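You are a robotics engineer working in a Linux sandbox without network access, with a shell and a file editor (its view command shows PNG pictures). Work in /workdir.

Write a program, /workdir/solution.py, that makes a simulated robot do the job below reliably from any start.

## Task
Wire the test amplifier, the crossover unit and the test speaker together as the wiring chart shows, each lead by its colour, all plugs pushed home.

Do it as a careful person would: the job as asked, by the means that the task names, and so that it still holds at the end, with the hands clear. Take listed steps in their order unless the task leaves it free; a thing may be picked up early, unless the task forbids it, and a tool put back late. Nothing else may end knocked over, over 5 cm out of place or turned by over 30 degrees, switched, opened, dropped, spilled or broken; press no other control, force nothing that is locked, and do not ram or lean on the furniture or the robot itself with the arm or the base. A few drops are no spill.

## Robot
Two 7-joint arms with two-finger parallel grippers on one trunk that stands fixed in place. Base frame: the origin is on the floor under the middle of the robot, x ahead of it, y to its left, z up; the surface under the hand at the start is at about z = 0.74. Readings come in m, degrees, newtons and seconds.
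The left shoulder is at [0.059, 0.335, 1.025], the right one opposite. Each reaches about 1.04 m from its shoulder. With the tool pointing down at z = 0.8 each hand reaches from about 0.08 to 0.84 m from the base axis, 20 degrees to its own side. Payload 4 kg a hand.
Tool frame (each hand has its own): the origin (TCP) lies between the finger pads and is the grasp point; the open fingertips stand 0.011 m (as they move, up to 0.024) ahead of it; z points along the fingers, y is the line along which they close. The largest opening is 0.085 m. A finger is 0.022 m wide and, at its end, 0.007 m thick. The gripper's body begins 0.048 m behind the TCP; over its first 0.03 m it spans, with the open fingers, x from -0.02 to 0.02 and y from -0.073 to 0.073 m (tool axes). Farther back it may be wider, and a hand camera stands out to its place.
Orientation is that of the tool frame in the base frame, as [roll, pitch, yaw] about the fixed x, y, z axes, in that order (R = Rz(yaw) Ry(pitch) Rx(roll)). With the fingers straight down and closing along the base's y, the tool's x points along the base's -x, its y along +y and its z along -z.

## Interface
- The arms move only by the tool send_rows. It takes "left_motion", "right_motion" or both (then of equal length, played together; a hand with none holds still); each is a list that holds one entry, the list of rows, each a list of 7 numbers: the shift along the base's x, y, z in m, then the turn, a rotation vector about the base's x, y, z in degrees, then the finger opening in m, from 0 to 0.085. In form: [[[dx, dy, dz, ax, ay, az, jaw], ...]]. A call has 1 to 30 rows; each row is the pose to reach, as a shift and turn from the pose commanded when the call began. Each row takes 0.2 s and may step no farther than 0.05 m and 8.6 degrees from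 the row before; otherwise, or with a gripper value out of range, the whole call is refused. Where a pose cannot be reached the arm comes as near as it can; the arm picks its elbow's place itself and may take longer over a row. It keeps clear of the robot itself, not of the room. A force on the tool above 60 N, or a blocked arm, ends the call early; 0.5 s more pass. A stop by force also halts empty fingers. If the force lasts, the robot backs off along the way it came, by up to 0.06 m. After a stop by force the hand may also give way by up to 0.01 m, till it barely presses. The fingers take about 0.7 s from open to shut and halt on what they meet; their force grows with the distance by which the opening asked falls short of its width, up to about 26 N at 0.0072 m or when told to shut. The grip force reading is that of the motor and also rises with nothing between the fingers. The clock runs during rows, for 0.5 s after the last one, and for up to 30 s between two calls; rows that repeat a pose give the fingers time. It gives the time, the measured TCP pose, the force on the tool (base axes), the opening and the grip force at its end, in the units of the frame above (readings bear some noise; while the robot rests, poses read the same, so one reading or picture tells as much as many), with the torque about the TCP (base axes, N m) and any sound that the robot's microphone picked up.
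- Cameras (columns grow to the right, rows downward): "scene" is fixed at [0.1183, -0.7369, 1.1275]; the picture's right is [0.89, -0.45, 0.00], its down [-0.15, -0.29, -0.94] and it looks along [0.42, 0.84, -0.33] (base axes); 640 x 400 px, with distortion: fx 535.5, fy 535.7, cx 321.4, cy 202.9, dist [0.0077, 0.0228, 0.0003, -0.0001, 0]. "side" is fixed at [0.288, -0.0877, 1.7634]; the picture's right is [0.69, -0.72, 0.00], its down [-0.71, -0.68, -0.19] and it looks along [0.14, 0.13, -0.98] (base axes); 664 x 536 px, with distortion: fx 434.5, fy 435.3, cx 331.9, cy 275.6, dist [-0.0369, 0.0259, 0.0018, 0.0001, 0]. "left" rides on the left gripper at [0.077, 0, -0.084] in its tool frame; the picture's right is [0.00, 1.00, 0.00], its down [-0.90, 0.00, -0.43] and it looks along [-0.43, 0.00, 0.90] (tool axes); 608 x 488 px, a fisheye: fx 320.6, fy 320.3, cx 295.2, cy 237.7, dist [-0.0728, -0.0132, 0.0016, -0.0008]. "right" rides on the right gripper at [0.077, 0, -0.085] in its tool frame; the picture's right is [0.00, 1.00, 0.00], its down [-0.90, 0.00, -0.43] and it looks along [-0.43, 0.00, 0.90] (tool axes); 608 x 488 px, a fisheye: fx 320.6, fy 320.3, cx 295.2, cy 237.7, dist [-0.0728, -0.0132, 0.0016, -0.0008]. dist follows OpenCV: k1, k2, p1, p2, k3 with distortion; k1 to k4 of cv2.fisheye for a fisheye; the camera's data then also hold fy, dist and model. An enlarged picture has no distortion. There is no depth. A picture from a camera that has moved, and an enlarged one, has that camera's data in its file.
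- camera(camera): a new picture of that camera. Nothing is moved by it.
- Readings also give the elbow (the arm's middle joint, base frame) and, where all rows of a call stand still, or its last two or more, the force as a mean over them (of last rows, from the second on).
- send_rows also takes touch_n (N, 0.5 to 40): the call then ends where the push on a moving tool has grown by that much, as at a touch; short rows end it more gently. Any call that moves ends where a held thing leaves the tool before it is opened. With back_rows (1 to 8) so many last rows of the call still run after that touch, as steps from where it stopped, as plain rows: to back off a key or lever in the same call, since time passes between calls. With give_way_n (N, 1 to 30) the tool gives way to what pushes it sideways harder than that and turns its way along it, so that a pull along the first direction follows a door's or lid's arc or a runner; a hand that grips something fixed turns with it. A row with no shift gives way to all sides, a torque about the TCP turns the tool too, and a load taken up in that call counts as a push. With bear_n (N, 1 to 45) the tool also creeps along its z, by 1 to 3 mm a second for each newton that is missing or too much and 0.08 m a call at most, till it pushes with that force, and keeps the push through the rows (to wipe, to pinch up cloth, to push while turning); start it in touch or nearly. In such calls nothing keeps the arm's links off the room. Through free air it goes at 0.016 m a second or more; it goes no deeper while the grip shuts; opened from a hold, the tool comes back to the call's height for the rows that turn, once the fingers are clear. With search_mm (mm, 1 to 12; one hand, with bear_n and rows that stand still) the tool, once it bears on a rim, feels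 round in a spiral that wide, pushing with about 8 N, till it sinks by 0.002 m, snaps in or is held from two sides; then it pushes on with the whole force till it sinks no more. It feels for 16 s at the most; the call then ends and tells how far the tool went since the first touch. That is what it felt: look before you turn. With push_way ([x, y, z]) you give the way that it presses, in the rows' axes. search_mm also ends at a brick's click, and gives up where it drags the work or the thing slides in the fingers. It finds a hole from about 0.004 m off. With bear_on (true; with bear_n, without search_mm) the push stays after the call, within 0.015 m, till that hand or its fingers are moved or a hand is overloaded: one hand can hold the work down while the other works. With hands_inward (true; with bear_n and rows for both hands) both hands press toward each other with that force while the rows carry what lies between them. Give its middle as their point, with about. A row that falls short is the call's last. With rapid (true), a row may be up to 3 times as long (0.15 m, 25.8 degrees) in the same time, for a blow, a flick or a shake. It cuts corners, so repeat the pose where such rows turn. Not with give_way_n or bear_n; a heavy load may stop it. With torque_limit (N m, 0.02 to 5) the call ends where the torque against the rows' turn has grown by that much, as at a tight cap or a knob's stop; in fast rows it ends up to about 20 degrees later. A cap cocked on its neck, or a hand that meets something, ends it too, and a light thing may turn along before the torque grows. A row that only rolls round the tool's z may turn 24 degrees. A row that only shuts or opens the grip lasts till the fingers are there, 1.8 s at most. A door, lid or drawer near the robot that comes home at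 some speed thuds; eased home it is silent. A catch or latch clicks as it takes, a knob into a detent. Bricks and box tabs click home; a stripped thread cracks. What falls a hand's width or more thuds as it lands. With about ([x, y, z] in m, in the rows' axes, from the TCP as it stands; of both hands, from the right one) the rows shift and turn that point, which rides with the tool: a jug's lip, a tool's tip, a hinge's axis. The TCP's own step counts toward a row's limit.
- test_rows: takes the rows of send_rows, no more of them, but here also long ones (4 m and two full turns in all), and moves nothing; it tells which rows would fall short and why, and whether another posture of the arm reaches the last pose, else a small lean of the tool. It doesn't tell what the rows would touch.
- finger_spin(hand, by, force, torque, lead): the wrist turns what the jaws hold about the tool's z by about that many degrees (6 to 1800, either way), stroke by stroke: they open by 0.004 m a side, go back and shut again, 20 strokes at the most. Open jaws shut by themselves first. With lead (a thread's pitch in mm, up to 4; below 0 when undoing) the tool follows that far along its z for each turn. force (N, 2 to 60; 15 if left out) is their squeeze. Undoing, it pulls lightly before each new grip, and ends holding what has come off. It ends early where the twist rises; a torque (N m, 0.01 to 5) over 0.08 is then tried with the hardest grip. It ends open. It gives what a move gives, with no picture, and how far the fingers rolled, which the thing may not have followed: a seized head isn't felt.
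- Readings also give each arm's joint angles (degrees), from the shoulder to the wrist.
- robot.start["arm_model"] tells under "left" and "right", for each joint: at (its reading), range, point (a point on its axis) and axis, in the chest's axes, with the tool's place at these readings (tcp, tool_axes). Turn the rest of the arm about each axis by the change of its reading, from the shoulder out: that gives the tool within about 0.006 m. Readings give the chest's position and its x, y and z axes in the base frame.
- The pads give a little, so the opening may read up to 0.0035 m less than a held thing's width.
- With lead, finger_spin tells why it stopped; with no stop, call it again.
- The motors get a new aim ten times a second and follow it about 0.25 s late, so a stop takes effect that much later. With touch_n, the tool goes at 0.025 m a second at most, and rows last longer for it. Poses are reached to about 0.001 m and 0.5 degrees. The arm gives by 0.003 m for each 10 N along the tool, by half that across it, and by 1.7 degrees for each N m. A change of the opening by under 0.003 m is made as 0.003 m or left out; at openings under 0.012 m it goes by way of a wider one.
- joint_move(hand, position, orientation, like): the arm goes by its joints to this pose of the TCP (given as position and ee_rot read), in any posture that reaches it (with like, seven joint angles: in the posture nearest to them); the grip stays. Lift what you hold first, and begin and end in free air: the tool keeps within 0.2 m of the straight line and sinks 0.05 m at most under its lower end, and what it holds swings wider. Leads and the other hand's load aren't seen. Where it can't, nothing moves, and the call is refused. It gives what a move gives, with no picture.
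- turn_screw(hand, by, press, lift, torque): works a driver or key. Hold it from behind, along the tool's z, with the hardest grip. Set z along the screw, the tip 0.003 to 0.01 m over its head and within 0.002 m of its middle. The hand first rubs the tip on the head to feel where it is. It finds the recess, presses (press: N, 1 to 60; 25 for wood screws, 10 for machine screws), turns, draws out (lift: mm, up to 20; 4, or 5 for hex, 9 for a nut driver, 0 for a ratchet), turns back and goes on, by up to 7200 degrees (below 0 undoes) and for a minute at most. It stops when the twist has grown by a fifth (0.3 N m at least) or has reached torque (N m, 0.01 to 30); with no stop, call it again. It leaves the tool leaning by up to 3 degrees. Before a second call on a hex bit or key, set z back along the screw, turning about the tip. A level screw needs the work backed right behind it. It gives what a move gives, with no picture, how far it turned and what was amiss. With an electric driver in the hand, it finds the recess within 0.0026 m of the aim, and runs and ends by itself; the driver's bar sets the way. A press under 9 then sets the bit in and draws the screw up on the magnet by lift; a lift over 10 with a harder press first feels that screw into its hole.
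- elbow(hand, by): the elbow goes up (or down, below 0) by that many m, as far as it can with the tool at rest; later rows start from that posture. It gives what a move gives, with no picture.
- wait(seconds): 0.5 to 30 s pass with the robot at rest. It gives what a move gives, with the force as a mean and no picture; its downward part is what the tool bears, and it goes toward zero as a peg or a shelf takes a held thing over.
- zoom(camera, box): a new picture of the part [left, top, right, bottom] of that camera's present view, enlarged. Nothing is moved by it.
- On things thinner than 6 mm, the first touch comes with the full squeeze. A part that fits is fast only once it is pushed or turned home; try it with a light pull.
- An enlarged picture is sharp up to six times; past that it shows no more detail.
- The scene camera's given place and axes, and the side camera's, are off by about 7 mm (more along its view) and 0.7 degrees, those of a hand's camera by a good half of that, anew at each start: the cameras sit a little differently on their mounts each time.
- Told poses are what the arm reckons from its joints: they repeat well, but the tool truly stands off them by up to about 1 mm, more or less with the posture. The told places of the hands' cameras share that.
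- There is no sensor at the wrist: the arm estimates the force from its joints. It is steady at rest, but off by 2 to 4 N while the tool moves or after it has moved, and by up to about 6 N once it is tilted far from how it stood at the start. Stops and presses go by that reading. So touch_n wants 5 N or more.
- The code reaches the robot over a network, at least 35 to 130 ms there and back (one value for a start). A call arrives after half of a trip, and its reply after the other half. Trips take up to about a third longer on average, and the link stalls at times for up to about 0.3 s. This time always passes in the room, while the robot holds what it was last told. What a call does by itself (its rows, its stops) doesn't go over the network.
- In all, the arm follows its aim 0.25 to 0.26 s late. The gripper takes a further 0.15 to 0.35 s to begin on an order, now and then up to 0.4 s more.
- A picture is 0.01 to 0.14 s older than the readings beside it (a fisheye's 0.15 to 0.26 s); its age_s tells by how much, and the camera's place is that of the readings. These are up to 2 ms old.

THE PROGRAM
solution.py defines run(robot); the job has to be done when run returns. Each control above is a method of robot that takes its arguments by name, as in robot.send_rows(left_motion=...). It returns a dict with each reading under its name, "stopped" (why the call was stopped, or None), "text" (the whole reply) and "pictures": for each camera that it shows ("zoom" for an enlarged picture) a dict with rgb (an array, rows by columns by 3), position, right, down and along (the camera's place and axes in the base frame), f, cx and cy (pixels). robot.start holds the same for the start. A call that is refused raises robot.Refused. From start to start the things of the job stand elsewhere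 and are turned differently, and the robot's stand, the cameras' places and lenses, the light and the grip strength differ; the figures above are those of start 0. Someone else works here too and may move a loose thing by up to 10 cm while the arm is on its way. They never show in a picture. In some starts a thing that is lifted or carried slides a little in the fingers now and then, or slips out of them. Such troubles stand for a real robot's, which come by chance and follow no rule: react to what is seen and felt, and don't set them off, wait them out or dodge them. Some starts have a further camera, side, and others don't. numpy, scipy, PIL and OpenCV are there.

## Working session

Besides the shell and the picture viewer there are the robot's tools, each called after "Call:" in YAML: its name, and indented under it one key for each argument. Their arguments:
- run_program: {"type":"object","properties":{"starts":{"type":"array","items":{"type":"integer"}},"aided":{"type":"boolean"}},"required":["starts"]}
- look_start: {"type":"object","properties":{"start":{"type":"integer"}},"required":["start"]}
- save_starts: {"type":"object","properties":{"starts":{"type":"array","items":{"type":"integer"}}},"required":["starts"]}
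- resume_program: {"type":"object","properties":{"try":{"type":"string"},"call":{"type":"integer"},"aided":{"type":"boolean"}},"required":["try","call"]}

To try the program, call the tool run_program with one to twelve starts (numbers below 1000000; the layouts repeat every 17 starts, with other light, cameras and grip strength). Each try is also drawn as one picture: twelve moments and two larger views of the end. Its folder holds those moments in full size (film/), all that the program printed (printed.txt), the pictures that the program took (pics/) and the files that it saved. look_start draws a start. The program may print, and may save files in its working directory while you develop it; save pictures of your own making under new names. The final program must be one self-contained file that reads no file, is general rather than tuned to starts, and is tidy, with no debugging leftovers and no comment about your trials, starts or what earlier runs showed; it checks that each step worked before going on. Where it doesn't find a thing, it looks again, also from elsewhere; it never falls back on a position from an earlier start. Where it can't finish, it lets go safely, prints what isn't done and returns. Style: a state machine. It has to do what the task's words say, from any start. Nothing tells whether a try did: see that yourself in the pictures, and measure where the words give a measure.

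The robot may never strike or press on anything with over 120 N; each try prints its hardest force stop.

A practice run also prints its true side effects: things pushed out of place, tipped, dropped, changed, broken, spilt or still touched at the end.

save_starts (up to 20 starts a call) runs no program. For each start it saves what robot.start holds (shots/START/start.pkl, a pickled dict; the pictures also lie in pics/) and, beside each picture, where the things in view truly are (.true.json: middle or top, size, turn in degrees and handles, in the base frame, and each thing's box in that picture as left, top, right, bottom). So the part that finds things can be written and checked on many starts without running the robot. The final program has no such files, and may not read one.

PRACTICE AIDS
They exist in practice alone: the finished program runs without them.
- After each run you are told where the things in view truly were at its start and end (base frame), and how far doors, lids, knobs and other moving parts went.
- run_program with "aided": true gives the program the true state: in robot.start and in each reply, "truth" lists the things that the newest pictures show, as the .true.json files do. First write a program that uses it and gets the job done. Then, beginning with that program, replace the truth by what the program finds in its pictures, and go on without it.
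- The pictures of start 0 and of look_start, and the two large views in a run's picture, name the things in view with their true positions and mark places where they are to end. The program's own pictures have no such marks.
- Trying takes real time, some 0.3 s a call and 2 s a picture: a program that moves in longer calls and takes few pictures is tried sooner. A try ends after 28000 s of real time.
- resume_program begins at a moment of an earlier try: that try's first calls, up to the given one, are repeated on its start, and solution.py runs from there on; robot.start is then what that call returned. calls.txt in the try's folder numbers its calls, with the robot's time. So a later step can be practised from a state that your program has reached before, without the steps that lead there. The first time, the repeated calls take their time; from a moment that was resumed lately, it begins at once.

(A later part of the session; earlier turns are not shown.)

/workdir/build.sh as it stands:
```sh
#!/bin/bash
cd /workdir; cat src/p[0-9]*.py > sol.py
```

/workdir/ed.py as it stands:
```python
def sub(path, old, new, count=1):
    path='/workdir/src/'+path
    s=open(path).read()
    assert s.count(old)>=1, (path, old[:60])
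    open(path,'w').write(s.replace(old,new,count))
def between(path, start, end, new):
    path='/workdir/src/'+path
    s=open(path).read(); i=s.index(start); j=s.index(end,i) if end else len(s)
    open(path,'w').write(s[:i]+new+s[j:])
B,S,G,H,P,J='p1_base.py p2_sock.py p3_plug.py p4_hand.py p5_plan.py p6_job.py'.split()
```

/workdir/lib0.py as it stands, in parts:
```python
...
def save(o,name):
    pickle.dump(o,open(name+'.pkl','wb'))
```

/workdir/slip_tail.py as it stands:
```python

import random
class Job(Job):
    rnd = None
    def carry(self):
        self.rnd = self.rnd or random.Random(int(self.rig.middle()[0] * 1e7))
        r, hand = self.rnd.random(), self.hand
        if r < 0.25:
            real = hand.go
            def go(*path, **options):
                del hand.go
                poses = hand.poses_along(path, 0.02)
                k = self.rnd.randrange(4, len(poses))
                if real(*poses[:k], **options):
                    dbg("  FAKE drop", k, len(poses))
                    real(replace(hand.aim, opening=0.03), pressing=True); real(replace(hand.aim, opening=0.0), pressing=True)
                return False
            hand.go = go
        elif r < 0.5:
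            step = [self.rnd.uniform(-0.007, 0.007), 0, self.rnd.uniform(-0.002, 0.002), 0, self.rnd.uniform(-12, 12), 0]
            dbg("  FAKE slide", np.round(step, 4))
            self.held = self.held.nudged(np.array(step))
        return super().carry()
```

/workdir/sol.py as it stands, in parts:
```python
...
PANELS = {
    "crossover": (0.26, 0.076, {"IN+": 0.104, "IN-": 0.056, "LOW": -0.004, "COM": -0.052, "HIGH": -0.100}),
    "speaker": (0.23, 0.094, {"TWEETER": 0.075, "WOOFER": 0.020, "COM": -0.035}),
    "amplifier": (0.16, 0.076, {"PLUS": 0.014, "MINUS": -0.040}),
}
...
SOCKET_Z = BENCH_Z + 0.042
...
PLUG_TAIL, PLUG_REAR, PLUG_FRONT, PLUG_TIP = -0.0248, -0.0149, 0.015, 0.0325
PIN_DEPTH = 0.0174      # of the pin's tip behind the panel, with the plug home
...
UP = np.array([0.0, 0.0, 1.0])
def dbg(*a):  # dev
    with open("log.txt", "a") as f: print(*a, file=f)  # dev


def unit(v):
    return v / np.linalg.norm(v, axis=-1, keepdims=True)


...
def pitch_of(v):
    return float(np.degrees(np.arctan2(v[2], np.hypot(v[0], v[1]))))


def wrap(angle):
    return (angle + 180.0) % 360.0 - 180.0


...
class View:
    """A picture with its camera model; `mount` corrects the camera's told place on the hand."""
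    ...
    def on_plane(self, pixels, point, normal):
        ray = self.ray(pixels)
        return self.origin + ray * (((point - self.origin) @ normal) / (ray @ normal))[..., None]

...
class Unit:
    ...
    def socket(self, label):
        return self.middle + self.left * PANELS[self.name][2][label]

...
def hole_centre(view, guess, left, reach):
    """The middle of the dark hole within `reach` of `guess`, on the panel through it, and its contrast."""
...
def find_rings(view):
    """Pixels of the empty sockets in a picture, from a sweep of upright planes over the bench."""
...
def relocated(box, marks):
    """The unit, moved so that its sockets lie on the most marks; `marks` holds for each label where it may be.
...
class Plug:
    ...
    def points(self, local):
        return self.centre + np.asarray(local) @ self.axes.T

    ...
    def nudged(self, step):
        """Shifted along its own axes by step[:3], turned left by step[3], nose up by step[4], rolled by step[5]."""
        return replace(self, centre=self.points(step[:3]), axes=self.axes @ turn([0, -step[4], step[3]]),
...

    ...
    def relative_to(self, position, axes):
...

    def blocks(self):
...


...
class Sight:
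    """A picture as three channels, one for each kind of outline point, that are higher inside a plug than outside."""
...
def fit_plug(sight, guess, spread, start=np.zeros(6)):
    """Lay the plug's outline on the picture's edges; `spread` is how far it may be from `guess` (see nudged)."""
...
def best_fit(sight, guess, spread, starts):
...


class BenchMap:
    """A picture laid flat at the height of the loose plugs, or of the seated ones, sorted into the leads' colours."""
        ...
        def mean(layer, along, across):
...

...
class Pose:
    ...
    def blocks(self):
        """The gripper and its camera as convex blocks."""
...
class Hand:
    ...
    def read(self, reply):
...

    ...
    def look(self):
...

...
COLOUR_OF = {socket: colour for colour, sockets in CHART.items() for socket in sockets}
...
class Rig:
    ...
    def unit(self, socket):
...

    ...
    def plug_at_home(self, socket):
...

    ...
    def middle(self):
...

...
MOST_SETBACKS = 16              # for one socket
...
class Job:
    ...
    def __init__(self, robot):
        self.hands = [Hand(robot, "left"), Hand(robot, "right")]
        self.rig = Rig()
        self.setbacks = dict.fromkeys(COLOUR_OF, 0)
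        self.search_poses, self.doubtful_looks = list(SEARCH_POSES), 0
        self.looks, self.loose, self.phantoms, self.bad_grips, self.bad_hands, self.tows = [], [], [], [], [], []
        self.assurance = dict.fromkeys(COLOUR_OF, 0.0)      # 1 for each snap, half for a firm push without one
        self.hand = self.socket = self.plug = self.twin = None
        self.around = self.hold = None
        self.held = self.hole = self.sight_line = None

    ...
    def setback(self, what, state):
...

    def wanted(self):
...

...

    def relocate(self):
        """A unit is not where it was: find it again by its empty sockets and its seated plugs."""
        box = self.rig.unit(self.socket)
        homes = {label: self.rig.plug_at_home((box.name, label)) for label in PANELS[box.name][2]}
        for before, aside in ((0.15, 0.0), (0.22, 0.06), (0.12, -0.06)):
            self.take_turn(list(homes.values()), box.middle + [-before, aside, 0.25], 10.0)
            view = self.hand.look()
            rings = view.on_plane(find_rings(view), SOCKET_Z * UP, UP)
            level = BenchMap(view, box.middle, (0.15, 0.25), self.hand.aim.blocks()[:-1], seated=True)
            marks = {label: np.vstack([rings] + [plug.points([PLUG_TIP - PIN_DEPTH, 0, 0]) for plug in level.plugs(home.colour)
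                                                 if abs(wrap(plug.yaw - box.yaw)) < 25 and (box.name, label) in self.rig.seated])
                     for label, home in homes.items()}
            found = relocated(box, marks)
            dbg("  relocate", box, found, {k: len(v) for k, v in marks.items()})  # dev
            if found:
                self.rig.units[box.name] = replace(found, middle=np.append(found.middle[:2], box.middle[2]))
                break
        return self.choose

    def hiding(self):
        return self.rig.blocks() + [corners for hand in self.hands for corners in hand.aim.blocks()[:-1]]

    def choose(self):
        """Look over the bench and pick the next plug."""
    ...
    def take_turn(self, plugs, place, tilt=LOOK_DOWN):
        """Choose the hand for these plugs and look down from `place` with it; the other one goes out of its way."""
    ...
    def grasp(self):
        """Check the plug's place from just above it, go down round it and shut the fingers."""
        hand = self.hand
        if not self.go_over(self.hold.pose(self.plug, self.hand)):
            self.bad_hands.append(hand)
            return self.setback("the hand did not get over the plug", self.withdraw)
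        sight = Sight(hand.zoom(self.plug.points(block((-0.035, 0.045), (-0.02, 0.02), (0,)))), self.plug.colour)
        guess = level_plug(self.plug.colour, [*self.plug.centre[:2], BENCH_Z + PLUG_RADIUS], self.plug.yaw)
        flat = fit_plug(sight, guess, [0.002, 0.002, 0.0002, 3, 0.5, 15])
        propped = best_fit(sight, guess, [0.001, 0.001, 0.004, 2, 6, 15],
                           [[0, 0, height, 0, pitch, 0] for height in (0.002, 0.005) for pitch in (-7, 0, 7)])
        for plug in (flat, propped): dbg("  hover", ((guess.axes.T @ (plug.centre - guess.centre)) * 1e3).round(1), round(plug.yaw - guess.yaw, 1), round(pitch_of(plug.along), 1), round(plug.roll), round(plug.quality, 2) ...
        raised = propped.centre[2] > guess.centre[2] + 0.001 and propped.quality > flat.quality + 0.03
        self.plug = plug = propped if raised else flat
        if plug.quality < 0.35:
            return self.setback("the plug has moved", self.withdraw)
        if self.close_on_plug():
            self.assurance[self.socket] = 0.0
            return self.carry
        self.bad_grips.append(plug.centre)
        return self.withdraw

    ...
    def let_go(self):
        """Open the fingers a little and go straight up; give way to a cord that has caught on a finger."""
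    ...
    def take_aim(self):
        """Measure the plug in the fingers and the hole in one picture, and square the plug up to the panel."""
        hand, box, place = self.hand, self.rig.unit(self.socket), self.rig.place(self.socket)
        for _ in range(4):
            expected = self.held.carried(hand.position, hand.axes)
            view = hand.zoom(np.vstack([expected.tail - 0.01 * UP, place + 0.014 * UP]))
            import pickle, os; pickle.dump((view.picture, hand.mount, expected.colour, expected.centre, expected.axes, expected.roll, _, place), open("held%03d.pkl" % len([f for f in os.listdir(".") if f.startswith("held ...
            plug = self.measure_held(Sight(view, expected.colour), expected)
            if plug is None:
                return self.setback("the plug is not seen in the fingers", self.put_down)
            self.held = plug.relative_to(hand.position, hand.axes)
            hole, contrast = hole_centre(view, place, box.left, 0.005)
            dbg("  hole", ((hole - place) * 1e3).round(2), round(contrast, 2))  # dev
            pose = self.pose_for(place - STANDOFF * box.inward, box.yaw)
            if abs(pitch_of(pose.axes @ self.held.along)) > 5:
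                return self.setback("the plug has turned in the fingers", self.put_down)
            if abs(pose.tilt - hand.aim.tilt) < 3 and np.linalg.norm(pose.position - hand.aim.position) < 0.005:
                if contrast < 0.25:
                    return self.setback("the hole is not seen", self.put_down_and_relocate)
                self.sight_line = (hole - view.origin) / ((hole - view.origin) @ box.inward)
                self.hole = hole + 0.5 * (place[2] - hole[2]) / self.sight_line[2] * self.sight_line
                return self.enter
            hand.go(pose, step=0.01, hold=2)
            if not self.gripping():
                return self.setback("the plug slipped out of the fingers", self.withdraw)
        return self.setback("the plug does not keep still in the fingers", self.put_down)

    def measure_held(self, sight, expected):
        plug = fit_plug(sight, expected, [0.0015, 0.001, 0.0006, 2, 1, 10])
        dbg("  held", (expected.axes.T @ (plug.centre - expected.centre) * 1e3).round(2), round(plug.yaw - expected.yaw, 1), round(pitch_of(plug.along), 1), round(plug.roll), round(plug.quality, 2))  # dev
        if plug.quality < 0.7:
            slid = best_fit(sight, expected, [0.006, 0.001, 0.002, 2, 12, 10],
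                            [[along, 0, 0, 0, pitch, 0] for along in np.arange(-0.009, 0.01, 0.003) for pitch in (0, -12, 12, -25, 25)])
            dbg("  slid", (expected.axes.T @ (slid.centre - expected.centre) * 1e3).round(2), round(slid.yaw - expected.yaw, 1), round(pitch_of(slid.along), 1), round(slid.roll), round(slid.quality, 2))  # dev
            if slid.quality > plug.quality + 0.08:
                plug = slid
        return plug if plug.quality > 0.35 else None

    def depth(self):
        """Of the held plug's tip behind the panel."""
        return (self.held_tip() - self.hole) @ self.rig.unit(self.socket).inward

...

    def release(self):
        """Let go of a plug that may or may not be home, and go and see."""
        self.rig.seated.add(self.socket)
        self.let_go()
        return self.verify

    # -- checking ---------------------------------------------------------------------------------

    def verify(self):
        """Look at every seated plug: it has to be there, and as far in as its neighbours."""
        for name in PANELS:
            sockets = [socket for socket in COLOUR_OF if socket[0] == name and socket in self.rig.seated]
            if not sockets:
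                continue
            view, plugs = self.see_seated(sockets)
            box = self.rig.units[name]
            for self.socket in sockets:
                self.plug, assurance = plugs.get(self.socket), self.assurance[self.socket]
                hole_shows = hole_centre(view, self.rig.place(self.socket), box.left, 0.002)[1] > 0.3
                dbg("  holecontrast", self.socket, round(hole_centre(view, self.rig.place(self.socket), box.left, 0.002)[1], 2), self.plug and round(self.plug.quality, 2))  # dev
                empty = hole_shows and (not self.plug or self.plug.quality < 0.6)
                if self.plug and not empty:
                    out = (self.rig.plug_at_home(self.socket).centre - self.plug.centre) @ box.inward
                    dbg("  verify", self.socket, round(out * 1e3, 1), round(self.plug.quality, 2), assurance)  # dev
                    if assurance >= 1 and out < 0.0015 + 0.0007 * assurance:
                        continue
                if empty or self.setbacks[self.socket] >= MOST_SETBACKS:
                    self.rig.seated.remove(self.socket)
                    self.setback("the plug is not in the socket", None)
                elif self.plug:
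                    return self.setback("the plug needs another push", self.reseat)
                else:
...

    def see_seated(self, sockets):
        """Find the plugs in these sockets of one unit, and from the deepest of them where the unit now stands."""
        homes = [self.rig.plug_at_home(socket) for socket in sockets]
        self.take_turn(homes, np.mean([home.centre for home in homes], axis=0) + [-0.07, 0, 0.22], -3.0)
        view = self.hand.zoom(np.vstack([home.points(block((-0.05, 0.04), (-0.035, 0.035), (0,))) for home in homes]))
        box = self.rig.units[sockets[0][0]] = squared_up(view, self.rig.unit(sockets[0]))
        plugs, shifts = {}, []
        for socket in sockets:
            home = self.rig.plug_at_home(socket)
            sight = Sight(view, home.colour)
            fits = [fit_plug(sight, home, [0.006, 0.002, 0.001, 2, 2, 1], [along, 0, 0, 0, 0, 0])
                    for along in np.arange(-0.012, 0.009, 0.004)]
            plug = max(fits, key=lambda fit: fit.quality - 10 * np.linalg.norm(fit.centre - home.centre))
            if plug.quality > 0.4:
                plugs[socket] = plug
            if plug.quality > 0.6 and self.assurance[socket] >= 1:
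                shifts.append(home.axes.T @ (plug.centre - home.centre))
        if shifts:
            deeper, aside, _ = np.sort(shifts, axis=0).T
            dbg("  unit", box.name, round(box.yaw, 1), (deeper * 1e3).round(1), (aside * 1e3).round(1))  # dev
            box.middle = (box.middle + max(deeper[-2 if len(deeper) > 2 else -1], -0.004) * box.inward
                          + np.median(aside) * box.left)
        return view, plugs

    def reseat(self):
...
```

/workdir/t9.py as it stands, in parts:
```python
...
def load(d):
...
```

```bash
cd /workdir && python3 - <<'EOF'
from ed import *
between(J,'    def relocate(self):','    def hiding(self)','''    def relocate(self):
        """A unit may have moved: find it again by its empty sockets and its seated plugs."""
        box = self.rig.unit(self.socket)
        homes = {label: self.rig.plug_at_home((box.name, label)) for label in PANELS[box.name][2]}
        for before, aside in ((0.15, 0.0), (0.22, 0.06), (0.12, -0.06)):
            self.take_turn(list(homes.values()), box.middle + [-before, aside, 0.25], 10.0)
            view = self.hand.look()
            rings = view.on_plane(find_rings(view), SOCKET_Z * UP, UP)
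            level = BenchMap(view, box.middle, (0.15, 0.25), self.hand.aim.blocks()[:-1], seated=True)
            marks = {label: np.vstack([rings] + [plug.points([PLUG_TIP - PIN_DEPTH, 0, 0]) for plug in level.plugs(home.colour)
                                                 if abs(wrap(plug.yaw - box.yaw)) < 25 and (box.name, label) in self.rig.seated])
                     for label, home in homes.items()}
            found = relocated(box, marks)
            dbg("  relocate", box.middle.round(4), round(box.yaw, 1), "to", found and (found.middle.round(4), round(found.yaw, 1)), {k: len(v) - len(rings) for k, v in marks.items()}, len(rings))  # dev
            if found:
                self.rig.units[box.name] = replace(found, middle=np.append(found.middle[:2], box.middle[2]))
                for label in homes:
                    self.seen_empty[box.name, label] = np.any(np.linalg.norm(rings - found.socket(label), axis=1) < 0.005)
                dbg("  empty", [label for label in homes if self.seen_empty[box.name, label]])  # dev
                break
        return self.verify

''')
sub(J,'''        self.hand = self.socket = self.plug = self.twin = None
''','''        self.seen_empty = dict.fromkeys(COLOUR_OF, False)
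        self.hand = self.socket = self.plug = self.twin = None
''')
sub(J,'''            self.assurance[self.socket] = 0.0
''','''            self.assurance[self.socket], self.seen_empty[self.socket] = 0.0, False
''')
between(J,'''    def release(self):''','''    def see_seated''','''    def release(self):
        """Let go of a plug that may or may not be home, and go and see."""
        self.rig.seated.add(self.socket)
        self.let_go()
        return self.relocate

    # -- checking ---------------------------------------------------------------------------------

    def verify(self):
        """Look at every seated plug: it has to be there, and as far in as its neighbours."""
        for name in PANELS:
            sockets = [socket for socket in COLOUR_OF if socket[0] == name and socket in self.rig.seated]
            plugs = self.see_seated(sockets) if sockets else {}
            for self.socket in sockets:
                self.plug, assurance = plugs.get(self.socket), self.assurance[self.socket]
                if self.plug:
                    home = self.rig.plug_at_home(self.socket)
                    out = (home.centre - self.plug.centre) @ home.along
                    dbg("  verify", self.socket, round(out * 1e3, 1), round(self.plug.quality, 2), assurance)  # dev
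                    if assurance >= 1 and out < 0.0015 + 0.0007 * assurance:
                        continue
                if (not self.plug and self.seen_empty[self.socket]) or self.setbacks[self.socket] >= MOST_SETBACKS:
                    self.rig.seated.remove(self.socket)
                    self.setback("the plug is not in the socket", None)
                elif self.plug:
                    return self.setback("the plug needs another push", self.reseat)
                else:
                    return self.setback("the plug is not seen at its socket", self.relocate)
        return self.choose if self.wanted() else self.finish

''')
sub(J,'''            if plug.quality > 0.4:
                plugs[socket] = plug
''','''            if plug.quality > (0.7 if self.seen_empty[socket] else 0.4):
                plugs[socket] = plug
''')
sub(J,'''        return view, plugs
''','''        return plugs
''')
EOF
./build.sh; grep -h "^  verify" runs/01[7-9]_*/log.txt runs/02*/log.txt | awk '{print $(NF-1), $2, $3}' | sort -n | head -20 | tr '\n' ';'; ls runs/022_*/held* | wc -l
cat > t_held.py <<'EOF'
import sol, glob, pickle, numpy as np, sys
from sol import *
sol.dbg=lambda *a:None
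rng=np.random.default_rng(0)
R=[]
for f in sorted(glob.glob('runs/022_*/held*.pkl')):
    pic,mount,colour,centre,axes,roll,k,place=pickle.load(open(f,'rb'))
    if k: continue
    view=View(pic,mount); sight=Sight(view,colour); exp=Plug(colour,centre,axes,roll)
    tight=fit_plug(sight,exp,[0.0015,0.001,0.0006,2,1,10])
    wide=fit_plug(sight,exp,[0.006,0.001,0.002,2,12,10])
    wide2=fit_plug(sight,exp,[0.006,0.001,0.0008,2,12,10])
    def d(p): return [*(exp.axes.T@(p.centre-exp.centre)*1e3), pitch_of(p.along)-pitch_of(exp.along), p.quality, (p.tip-exp.tip)[2]*1e3]
    R.append(d(tight)+d(wide)+d(wide2))
R=np.array(R); np.set_printoptions(precision=2,suppress=True,linewidth=170)
print(len(R)); print(R.mean(0).reshape(3,-1)); print(R.std(0).reshape(3,-1)); print(np.percentile(np.abs(R),95,axis=0).reshape(3,-1)); print(np.abs(R).max(0).reshape(3,-1))
EOF
python3 t_held.py
```

```text
0.32 ('speaker', 'WOOFER');0.36 ('speaker', 'WOOFER');0.38 ('crossover', 'IN-');0.46 ('crossover', 'IN+');0.5 ('amplifier', 'MINUS');0.5 ('amplifier', 'MINUS');0.52 ('amplifier', 'MINUS');0.53 ('amplifier', 'MINUS');0.54 ('amplifier', 'MINUS');0.54 ('crossover', 'HIGH');0.55 ('amplifier', 'MINUS');0.55 ('amplifier', 'MINUS');0.55 ('amplifier', 'MINUS');0.57 ('amplifier', 'MINUS');0.57 ('crossover', 'HIGH');0.59 ('crossover', 'HIGH');0.61 ('crossover', 'HIGH');0.64 ('crossover', 'HIGH');0.65 ('crossover', 'HIGH');0.65 ('crossover', 'HIGH');125
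121
[[ 0.59  0.67 -0.46  0.53  0.89 -0.16]
 [ 1.79  0.68 -1.55  1.28  0.91 -0.82]
 [ 1.09  0.68 -0.93  0.84  0.9  -0.45]]
[[0.71 1.11 0.43 0.89 0.07 0.74]
 [1.19 1.12 1.13 1.59 0.05 1.14]
 [0.89 1.11 0.65 1.5  0.05 0.95]]
[[1.9  2.67 1.08 2.19 0.96 1.72]
 [3.69 2.74 3.41 3.53 0.96 2.73]
 [2.62 2.71 1.8  3.08 0.96 1.77]]
[[ 2.34  2.89  1.23  4.    0.99  2.87]
 [ 4.33  2.95  4.33 10.13  0.98  5.88]
 [ 3.24  2.91  2.41 10.19  0.99  5.83]]
```

```bash
cd /workdir && ls runs/022_start85 | grep -v "map\|held"; ls runs/022_start85/pics | head -12; python3 - <<'EOF'
import json,glob,re,numpy as np
# truth of each layout from saved starts
T={}
for s in range(17):
    P=[]
    for f in glob.glob(f'/workdir/shots/{s}/pics/*.true.json'):
        j=json.load(open(f)); j=j if isinstance(j,list) else j['things']
        for t in j:
            if t['name'].endswith('plug'): P.append((t['name'].split()[0],np.array(t['middle'])))
    T[s]=P
print(T[0][:2])
R=[]
for d in sorted(glob.glob('runs/01[78]_*')+glob.glob('runs/02*')):
    s=int(d.split('start')[1])%17
    L=open(d+'/log.txt').read().split('\n')
    held={'left':[],'right':[]}; top={'left':[],'right':[]}; hov={'left':[],'right':[]}; side=None; fake=False
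    for i,l in enumerate(L):
        if l.startswith('  top'):
            p=l.replace('[',' ').replace(']',' ').split(); side=p[1]; c=np.array(p[2:4],float); yaw=float(p[5]); cur=None
            left=np.array([-np.sin(np.radians(yaw)),np.cos(np.radians(yaw))]); al=np.array([left[1],-left[0]])
            best=min(T[s],key=lambda t:np.linalg.norm(t[1][:2]-c))
            e=c-best[1][:2]
            if np.linalg.norm(e)<0.009 and abs(yaw)<30: top[side].append(e@left); cur=e@left
        if l.startswith('  hover') and cur is not None:
            hov[side].append(cur+float(l.replace('[',' ').split()[2])*1e-3); cur=None
        if l.startswith('  held') and L[i-1].startswith('STATE take_aim'):
            held[side].append(float(l.replace('[',' ').split()[2]))
    for h in held:
        if held[h] and top[h] and hov[h]: R.append([np.median(held[h]),np.std(held[h]),np.median(top[h])*1e3,np.median(hov[h])*1e3])
R=np.array(R); print(len(R)); print('held, held sd, top err, hover err'); print(R.mean(0).round(2),R.std(0).round(2)); print(np.corrcoef(R.T).round(2))
print('after correction: top',np.std(R[:,2]-R[:,0]).round(2),'hover',np.std(R[:,3]-R[:,0]).round(2))
EOF
```

```text
calls.txt
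film
film.png
log.txt
pics
printed.txt
solution.py
000_left.json
000_left.png
000_right.json
000_right.png
000_scene.json
000_scene.png
000_side.json
000_side.png
005_left.json
005_left.png
006_right.json
006_right.pngTraceback (most recent call last):
  File "<stdin>", line 9, in <module>
KeyError: 'middle'
```

```bash
cd /workdir && python3 - <<'EOF'
import json,glob,re,numpy as np
T={}
for s in range(17):
    P=[]
    for f in glob.glob(f'/workdir/shots/{s}/pics/*.true.json'):
        j=json.load(open(f)); j=j if isinstance(j,list) else j['things']
        for t in j:
            if t['name'].endswith('plug'):
                k=[k for k in t if 'middle' in k or 'pos' in k or 'centre' in k]
                if not P and s==0: print(t)
                P.append((t['name'].split()[0],np.array(t[k[0]],float)))
    T[s]=P
R=[]
for d in sorted(glob.glob('runs/01[78]_*')+glob.glob('runs/02*')):
    s=int(d.split('start')[1])%17
    L=open(d+'/log.txt').read().split('\n')
    held={'left':[],'right':[]}; top={'left':[],'right':[]}; hov={'left':[],'right':[]}; side=None; cur=None
    for i,l in enumerate(L):
        if l.startswith('  top'):
            p=l.replace('[',' ').replace(']',' ').split(); side=p[1]; c=np.array(p[2:4],float); yaw=float(p[5]); cur=None
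            left=np.array([-np.sin(np.radians(yaw)),np.cos(np.radians(yaw))]); al=np.array([left[1],-left[0]])
            best=min(T[s],key=lambda t:np.linalg.norm(t[1][:2]-c))
            e=c-best[1][:2]
            if np.linalg.norm(e)<0.009 and abs(yaw)<30: top[side].append(e@left); cur=e@left
        if l.startswith('  hover') and cur is not None:
            hov[side].append(cur+float(l.replace('[',' ').split()[2])*1e-3); cur=None
        if l.startswith('  held') and L[i-1].startswith('STATE take_aim'):
            held[side].append(float(l.replace('[',' ').split()[2]))
    for h in held:
        if held[h] and top[h] and hov[h]: R.append([np.median(held[h]),np.std(held[h]),np.median(top[h])*1e3,np.median(hov[h])*1e3])
R=np.array(R); print(len(R)); print('held, held sd, top err, hover err'); print(R.mean(0).round(2),R.std(0).round(2)); print(np.corrcoef(R.T).round(2))
print('after correction: top',np.std(R[:,2]-R[:,0]).round(2),'hover',np.std(R[:,3]-R[:,0]).round(2))
EOF
```

```text
{'name': 'black plug', 'centre': [0.528, 0.165, 0.747], 'size': [0.014, 0.014, 0.057], 'yaw': -83.0, 'tilt': 90, 'foot_top_z': [0.739, 0.754], 'box': [318, 207, 334, 226]}
108
held, held sd, top err, hover err
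[0.33 0.14 0.26 0.28] [0.94 0.07 1.17 1.16]
[[1.   0.   0.75 0.73]
 [0.   1.   0.08 0.06]
 [0.75 0.08 1.   0.87]
 [0.73 0.06 0.87 1.  ]]
after correction: top 0.77 hover 0.8
```

```bash
cd /workdir && for f in $(ls runs/022_start85/pics/*.json | sed -n 11,17p); do echo $f; python3 -c "
import json,sys; j=json.load(open('$f')); print({k:v for k,v in j.items() if k in ('position','right','down','along','f','cx','cy')})"; done
```

```text
runs/022_start85/pics/017_left.json
{'position': [0.4969, 0.1744, 1.0517], 'right': [0.0007, 1.0, -0.0002], 'down': [0.9819, -0.0008, 0.1898], 'along': [0.1898, -0.0003, -0.9819], 'f': 320.6, 'cx': 295.2, 'cy': 237.7}
runs/022_start85/pics/018_right.json
{'position': [0.4983, -0.1654, 1.0521], 'right': [0.0003, 1.0, -0.0003], 'down': [0.9836, -0.0003, 0.1806], 'along': [0.1806, -0.0004, -0.9836], 'f': 320.6, 'cx': 295.2, 'cy': 237.7}
runs/022_start85/pics/021_zoom.json
{'position': [0.435, -0.0905, 0.9967], 'right': [0.0003, 1.0, 0.0001], 'down': [0.9835, -0.0003, 0.1811], 'along': [0.1811, 0.0, -0.9835], 'f': 555.2, 'cx': 277.9, 'cy': 523.2}
runs/022_start85/pics/024_zoom.json
{'position': [0.3428, -0.0807, 0.8693], 'right': [0.1003, 0.9949, 0.0003], 'down': [0.7621, -0.0769, 0.6428], 'along': [0.6397, -0.0643, -0.766], 'f': 1610.5, 'cx': 254.2, 'cy': 289.1}
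runs/022_start85/pics/031_zoom.json
{'position': [0.45, -0.1738, 0.8634], 'right': [-0.0014, 1.0, 0.0004], 'down': [0.7606, 0.0009, 0.6492], 'along': [0.6492, 0.0011, -0.7606], 'f': 1187.5, 'cx': 267.2, 'cy': -31.0}
runs/022_start85/pics/042_left.json
{'position': [0.4971, 0.1747, 1.0514], 'right': [-0.0012, 1.0, 0.0007], 'down': [0.9825, 0.0011, 0.1863], 'along': [0.1863, 0.0008, -0.9825], 'f': 320.6, 'cx': 295.2, 'cy': 237.7}
runs/022_start85/pics/043_right.json
{'position': [0.4972, -0.1658, 1.0519], 'right': [-0.0016, 1.0, 0.0005], 'down': [0.9832, 0.0015, 0.1829], 'along': [0.1829, 0.0008, -0.9832], 'f': 320.6, 'cx': 295.2, 'cy': 237.7}
```

```bash
cd /workdir && cat > t_held2.py <<'EOF'
import sol, glob, pickle, numpy as np, sys
from sol import *
sol.dbg=lambda *a:None
rng=np.random.default_rng(0)
R=[]
for f in sorted(glob.glob('runs/022_*/held*.pkl')):
    pic,mount,colour,centre,axes,roll,k,place=pickle.load(open(f,'rb'))
    if k: continue
    view=View(pic,mount); sight=Sight(view,colour); exp=Plug(colour,centre,axes,roll)
    truth=fit_plug(sight,exp,[0.0015,0.001,0.0006,2,1,10])
    exp=exp.nudged(np.array([0,(exp.axes.T@(truth.centre-exp.centre))[1],0,0,0,0]))
    for fake in (0,1):
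        e=exp.nudged(fake*np.array([rng.uniform(-0.007,0.007),0,rng.uniform(-0.002,0.002),0,rng.uniform(-12,12),0]))
        tight=fit_plug(sight,e,[0.0015,0.001,0.0006,2,1,10])
        wide=best_fit(sight,e,[0.006,0.001,0.0012,2,12,10],[[a,0,0,0,p,0] for a in np.arange(-0.009,0.01,0.003) for p in (0,-12,12,-25,25)])
        row=[fake,(e.axes.T@(tight.centre-e.centre))[0]*1e3,pitch_of(tight.along)-pitch_of(e.along),pitch_of(wide.along)-pitch_of(tight.along)]
        for p in (tight,wide): row+=[p.quality,pitch_of(p.along)-pitch_of(truth.along),(p.tip-truth.tip)[2]*1e3,(p.tip-truth.tip)[0]*1e3]
        R.append(row)
np.save('held2.npy',np.array(R))
EOF
time timeout 570 python3 t_held2.py; python3 - <<'EOF'
import numpy as np
R=np.load('/workdir/held2.npy'); fake,da,dp,dw,qt,pt,zt,xt,qw,pw,zw,xw=R.T
def ev(name,use):
    p=np.where(use,pw,pt); z=np.where(use,zw,zt)
    print('%-28s'%name,*['| used %.2f pitch rms %.2f p95 %.1f z rms %.2f'%(use[m].mean(),np.sqrt(np.mean(p[m]**2)),np.percentile(abs(p[m]),95),np.sqrt(np.mean(z[m]**2))) for m in (fake==0,fake==1)])
ev('tight',fake<0); ev('wide',fake>=0); ev('now',(qt<0.7)&(qw>qt+0.08))
for a,b in ((2.5,2.3),(2,2),(2.5,1.5),(3,3)):
    trig=(qt<0.7)|(abs(da)>a)|(abs(dp)>b)
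    ev(f'trig {a} {b}',trig&(qw>qt-0.02)); ev(f'trig {a} {b} q>',trig&(qw>qt+0.02))
for w in (2,3): ev(f'differs {w}',(abs(dw)>w)&(qw>qt-0.02)|(qw>qt+0.08))
EOF
```

```text
tight                        | used 0.00 pitch rms 0.02 p95 0.0 z rms 0.02 | used 0.00 pitch rms 5.78 p95 11.6 z rms 3.10
wide                         | used 1.00 pitch rms 1.13 p95 1.3 z rms 0.77 | used 1.00 pitch rms 1.21 p95 1.5 z rms 0.77
now                          | used 0.01 pitch rms 0.87 p95 0.0 z rms 0.52 | used 0.38 pitch rms 2.09 p95 4.4 z rms 0.82
trig 2.5 2.3                 | used 0.07 pitch rms 0.92 p95 0.4 z rms 0.52 | used 0.92 pitch rms 1.26 p95 1.6 z rms 0.77
trig 2.5 2.3 q>              | used 0.02 pitch rms 0.91 p95 0.0 z rms 0.52 | used 0.74 pitch rms 1.29 p95 1.6 z rms 0.76
trig 2 2                     | used 0.11 pitch rms 0.93 p95 0.6 z rms 0.53 | used 0.94 pitch rms 1.22 p95 1.5 z rms 0.77
trig 2 2 q>                  | used 0.02 pitch rms 0.91 p95 0.0 z rms 0.52 | used 0.75 pitch rms 1.25 p95 1.5 z rms 0.76
trig 2.5 1.5                 | used 0.09 pitch rms 0.93 p95 0.5 z rms 0.52 | used 0.95 pitch rms 1.22 p95 1.5 z rms 0.77
trig 2.5 1.5 q>              | used 0.02 pitch rms 0.91 p95 0.0 z rms 0.52 | used 0.76 pitch rms 1.25 p95 1.5 z rms 0.76
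trig 3 3                     | used 0.03 pitch rms 0.91 p95 0.0 z rms 0.52 | used 0.83 pitch rms 1.36 p95 1.9 z rms 0.77
trig 3 3 q>                  | used 0.02 pitch rms 0.91 p95 0.0 z rms 0.52 | used 0.69 pitch rms 1.37 p95 1.9 z rms 0.76
differs 2                    | used 0.06 pitch rms 0.94 p95 0.5 z rms 0.59 | used 0.64 pitch rms 1.26 p95 1.6 z rms 0.77
differs 3                    | used 0.06 pitch rms 0.94 p95 0.5 z rms 0.59 | used 0.64 pitch rms 1.26 p95 1.6 z rms 0.77
real	3m54.146s
user	3m54.056s
sys	0m0.143s
```

```bash
cd /workdir && python3 - <<'EOF'
from ed import *
between(J,'    def measure_held(self','    def depth(self)','''    def measure_held(self, sight, expected):
        """The plug in the fingers; where it seems to have slid, it is looked for more widely."""
        plug = fit_plug(sight, expected, [0.0015, 0.001, 0.0006, 2, 1, 10])
        dbg("  held", (expected.axes.T @ (plug.centre - expected.centre) * 1e3).round(2), round(plug.yaw - expected.yaw, 1), round(pitch_of(plug.along), 1), round(plug.roll), round(plug.quality, 2))  # dev
        if (plug.quality < 0.7 or abs((plug.centre - expected.centre) @ expected.along) > 0.002
                or abs(pitch_of(plug.along) - pitch_of(expected.along)) > 2):
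            slid = best_fit(sight, expected, [0.006, 0.001, 0.0012, 2, 12, 10],
                            [[along, 0, 0, 0, pitch, 0] for along in np.arange(-0.009, 0.01, 0.003) for pitch in (0, -12, 12, -25, 25)])
            dbg("  slid", (expected.axes.T @ (slid.centre - expected.centre) * 1e3).round(2), round(slid.yaw - expected.yaw, 1), round(pitch_of(slid.along), 1), round(slid.roll), round(slid.quality, 2))  # dev
            if slid.quality > plug.quality - 0.02:
                plug = slid
        return plug if plug.quality > 0.35 else None

''')
sub(J,'''            import pickle, os; pickle.dump((view.picture, hand.mount, expected.colour, expected.centre, expected.axes, expected.roll, _, place), open("held%03d.pkl" % len([f for f in os.listdir(".") if f.startswith("held")]), "wb"))  # dev
''','')
sub(J,'''            self.held = plug.relative_to(hand.position, hand.axes)
            hole, contrast''','''            self.held = plug.relative_to(hand.position, hand.axes)
            if plug.quality > 0.75 and hand.width < 0.0146:
                # The fingers centre a plug: where it is seen off their middle, it is the camera that sits aside.
                hand.mount[0] -= self.held.centre[1]
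                self.held.centre[1] = 0.0
                view = View(view.picture, hand.mount)
            hole, contrast''')
sub(J,"hole_centre(view, place, box.left, 0.005)","hole_centre(view, place, box.left, 0.006)")
EOF
./build.sh; grep -n "mount" sol.py | cut -c1-150; grep -h "go " runs/022_*/log.txt | grep " 0.0 err" | awk '{for(i=1;i<=NF;i++) if($i=="w") print $(i+1)}' | sort | uniq -c | sort -k2 -n | tail -32 | tr '\n' ';'
```

```text
96:    """A picture with its camera model; `mount` corrects the camera's told place on the hand."""
98:    def __init__(self, picture, mount=np.zeros(6)):
102:        self.origin = np.array(picture["position"], float) + u @ vt @ mount[:3]
103:        self.axes = u @ vt @ turn(mount[3:])
316:    """Refine the units' places and the mounts of the hands' cameras together; returns the units.
328:        new_units, mounts = unpack(x)
329:        misses = [View(picture, mounts[hand]).project([new_units[name].socket(label) for (name, label), _ in rings])
334:    start = np.concatenate([hand.mount / spread for hand in hands] + [np.zeros(4 * len(units))])
335:    units, mounts = unpack(least_squares(residuals, start).x)
337:        hand.mount = mounts[hand]
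338:    dbg("  adjust", [len(s[2]) for s in sightings], [(m * [1e3, 1e3, 1e3, 1, 1, 1]).round(1) for m in mounts.values()], [(u.middle.round(4), round
710:        self.mount = np.zeros(6)
785:        return View(self.robot.camera(camera=self.side)["pictures"][self.side], self.mount)
791:        pixels = View({**self.lens, **now}, self.mount).project(points)
796:        return View(reply["pictures"]["zoom"], self.mount)
1210:            sightings = [(hand, picture, label_rings(View(picture, hand.mount), rings, self.rig.units, tolerance))
1225:        self.rig.units = match_units(np.vstack([View(picture, hand.mount).on_plane(rings, SOCKET_Z * UP, UP)
1480:                hand.mount[0] -= self.held.centre[1]
1482:                view = View(view.picture, hand.mount)
     56 0.0;      3 0.0071;      6 0.0128;     15 0.0135;     76 0.0136;     39 0.0137;    194 0.0139;    580 0.014;     80 0.0141;      5 0.0144;
```

```bash
cd /workdir && sed -e 's/if r < 0.25:/if r < 0.12:/' slip_tail.py > slip2_tail.py && cat sol.py slip2_tail.py > solution.py && python3 -c "import solution"
```

```text
(no output)
```

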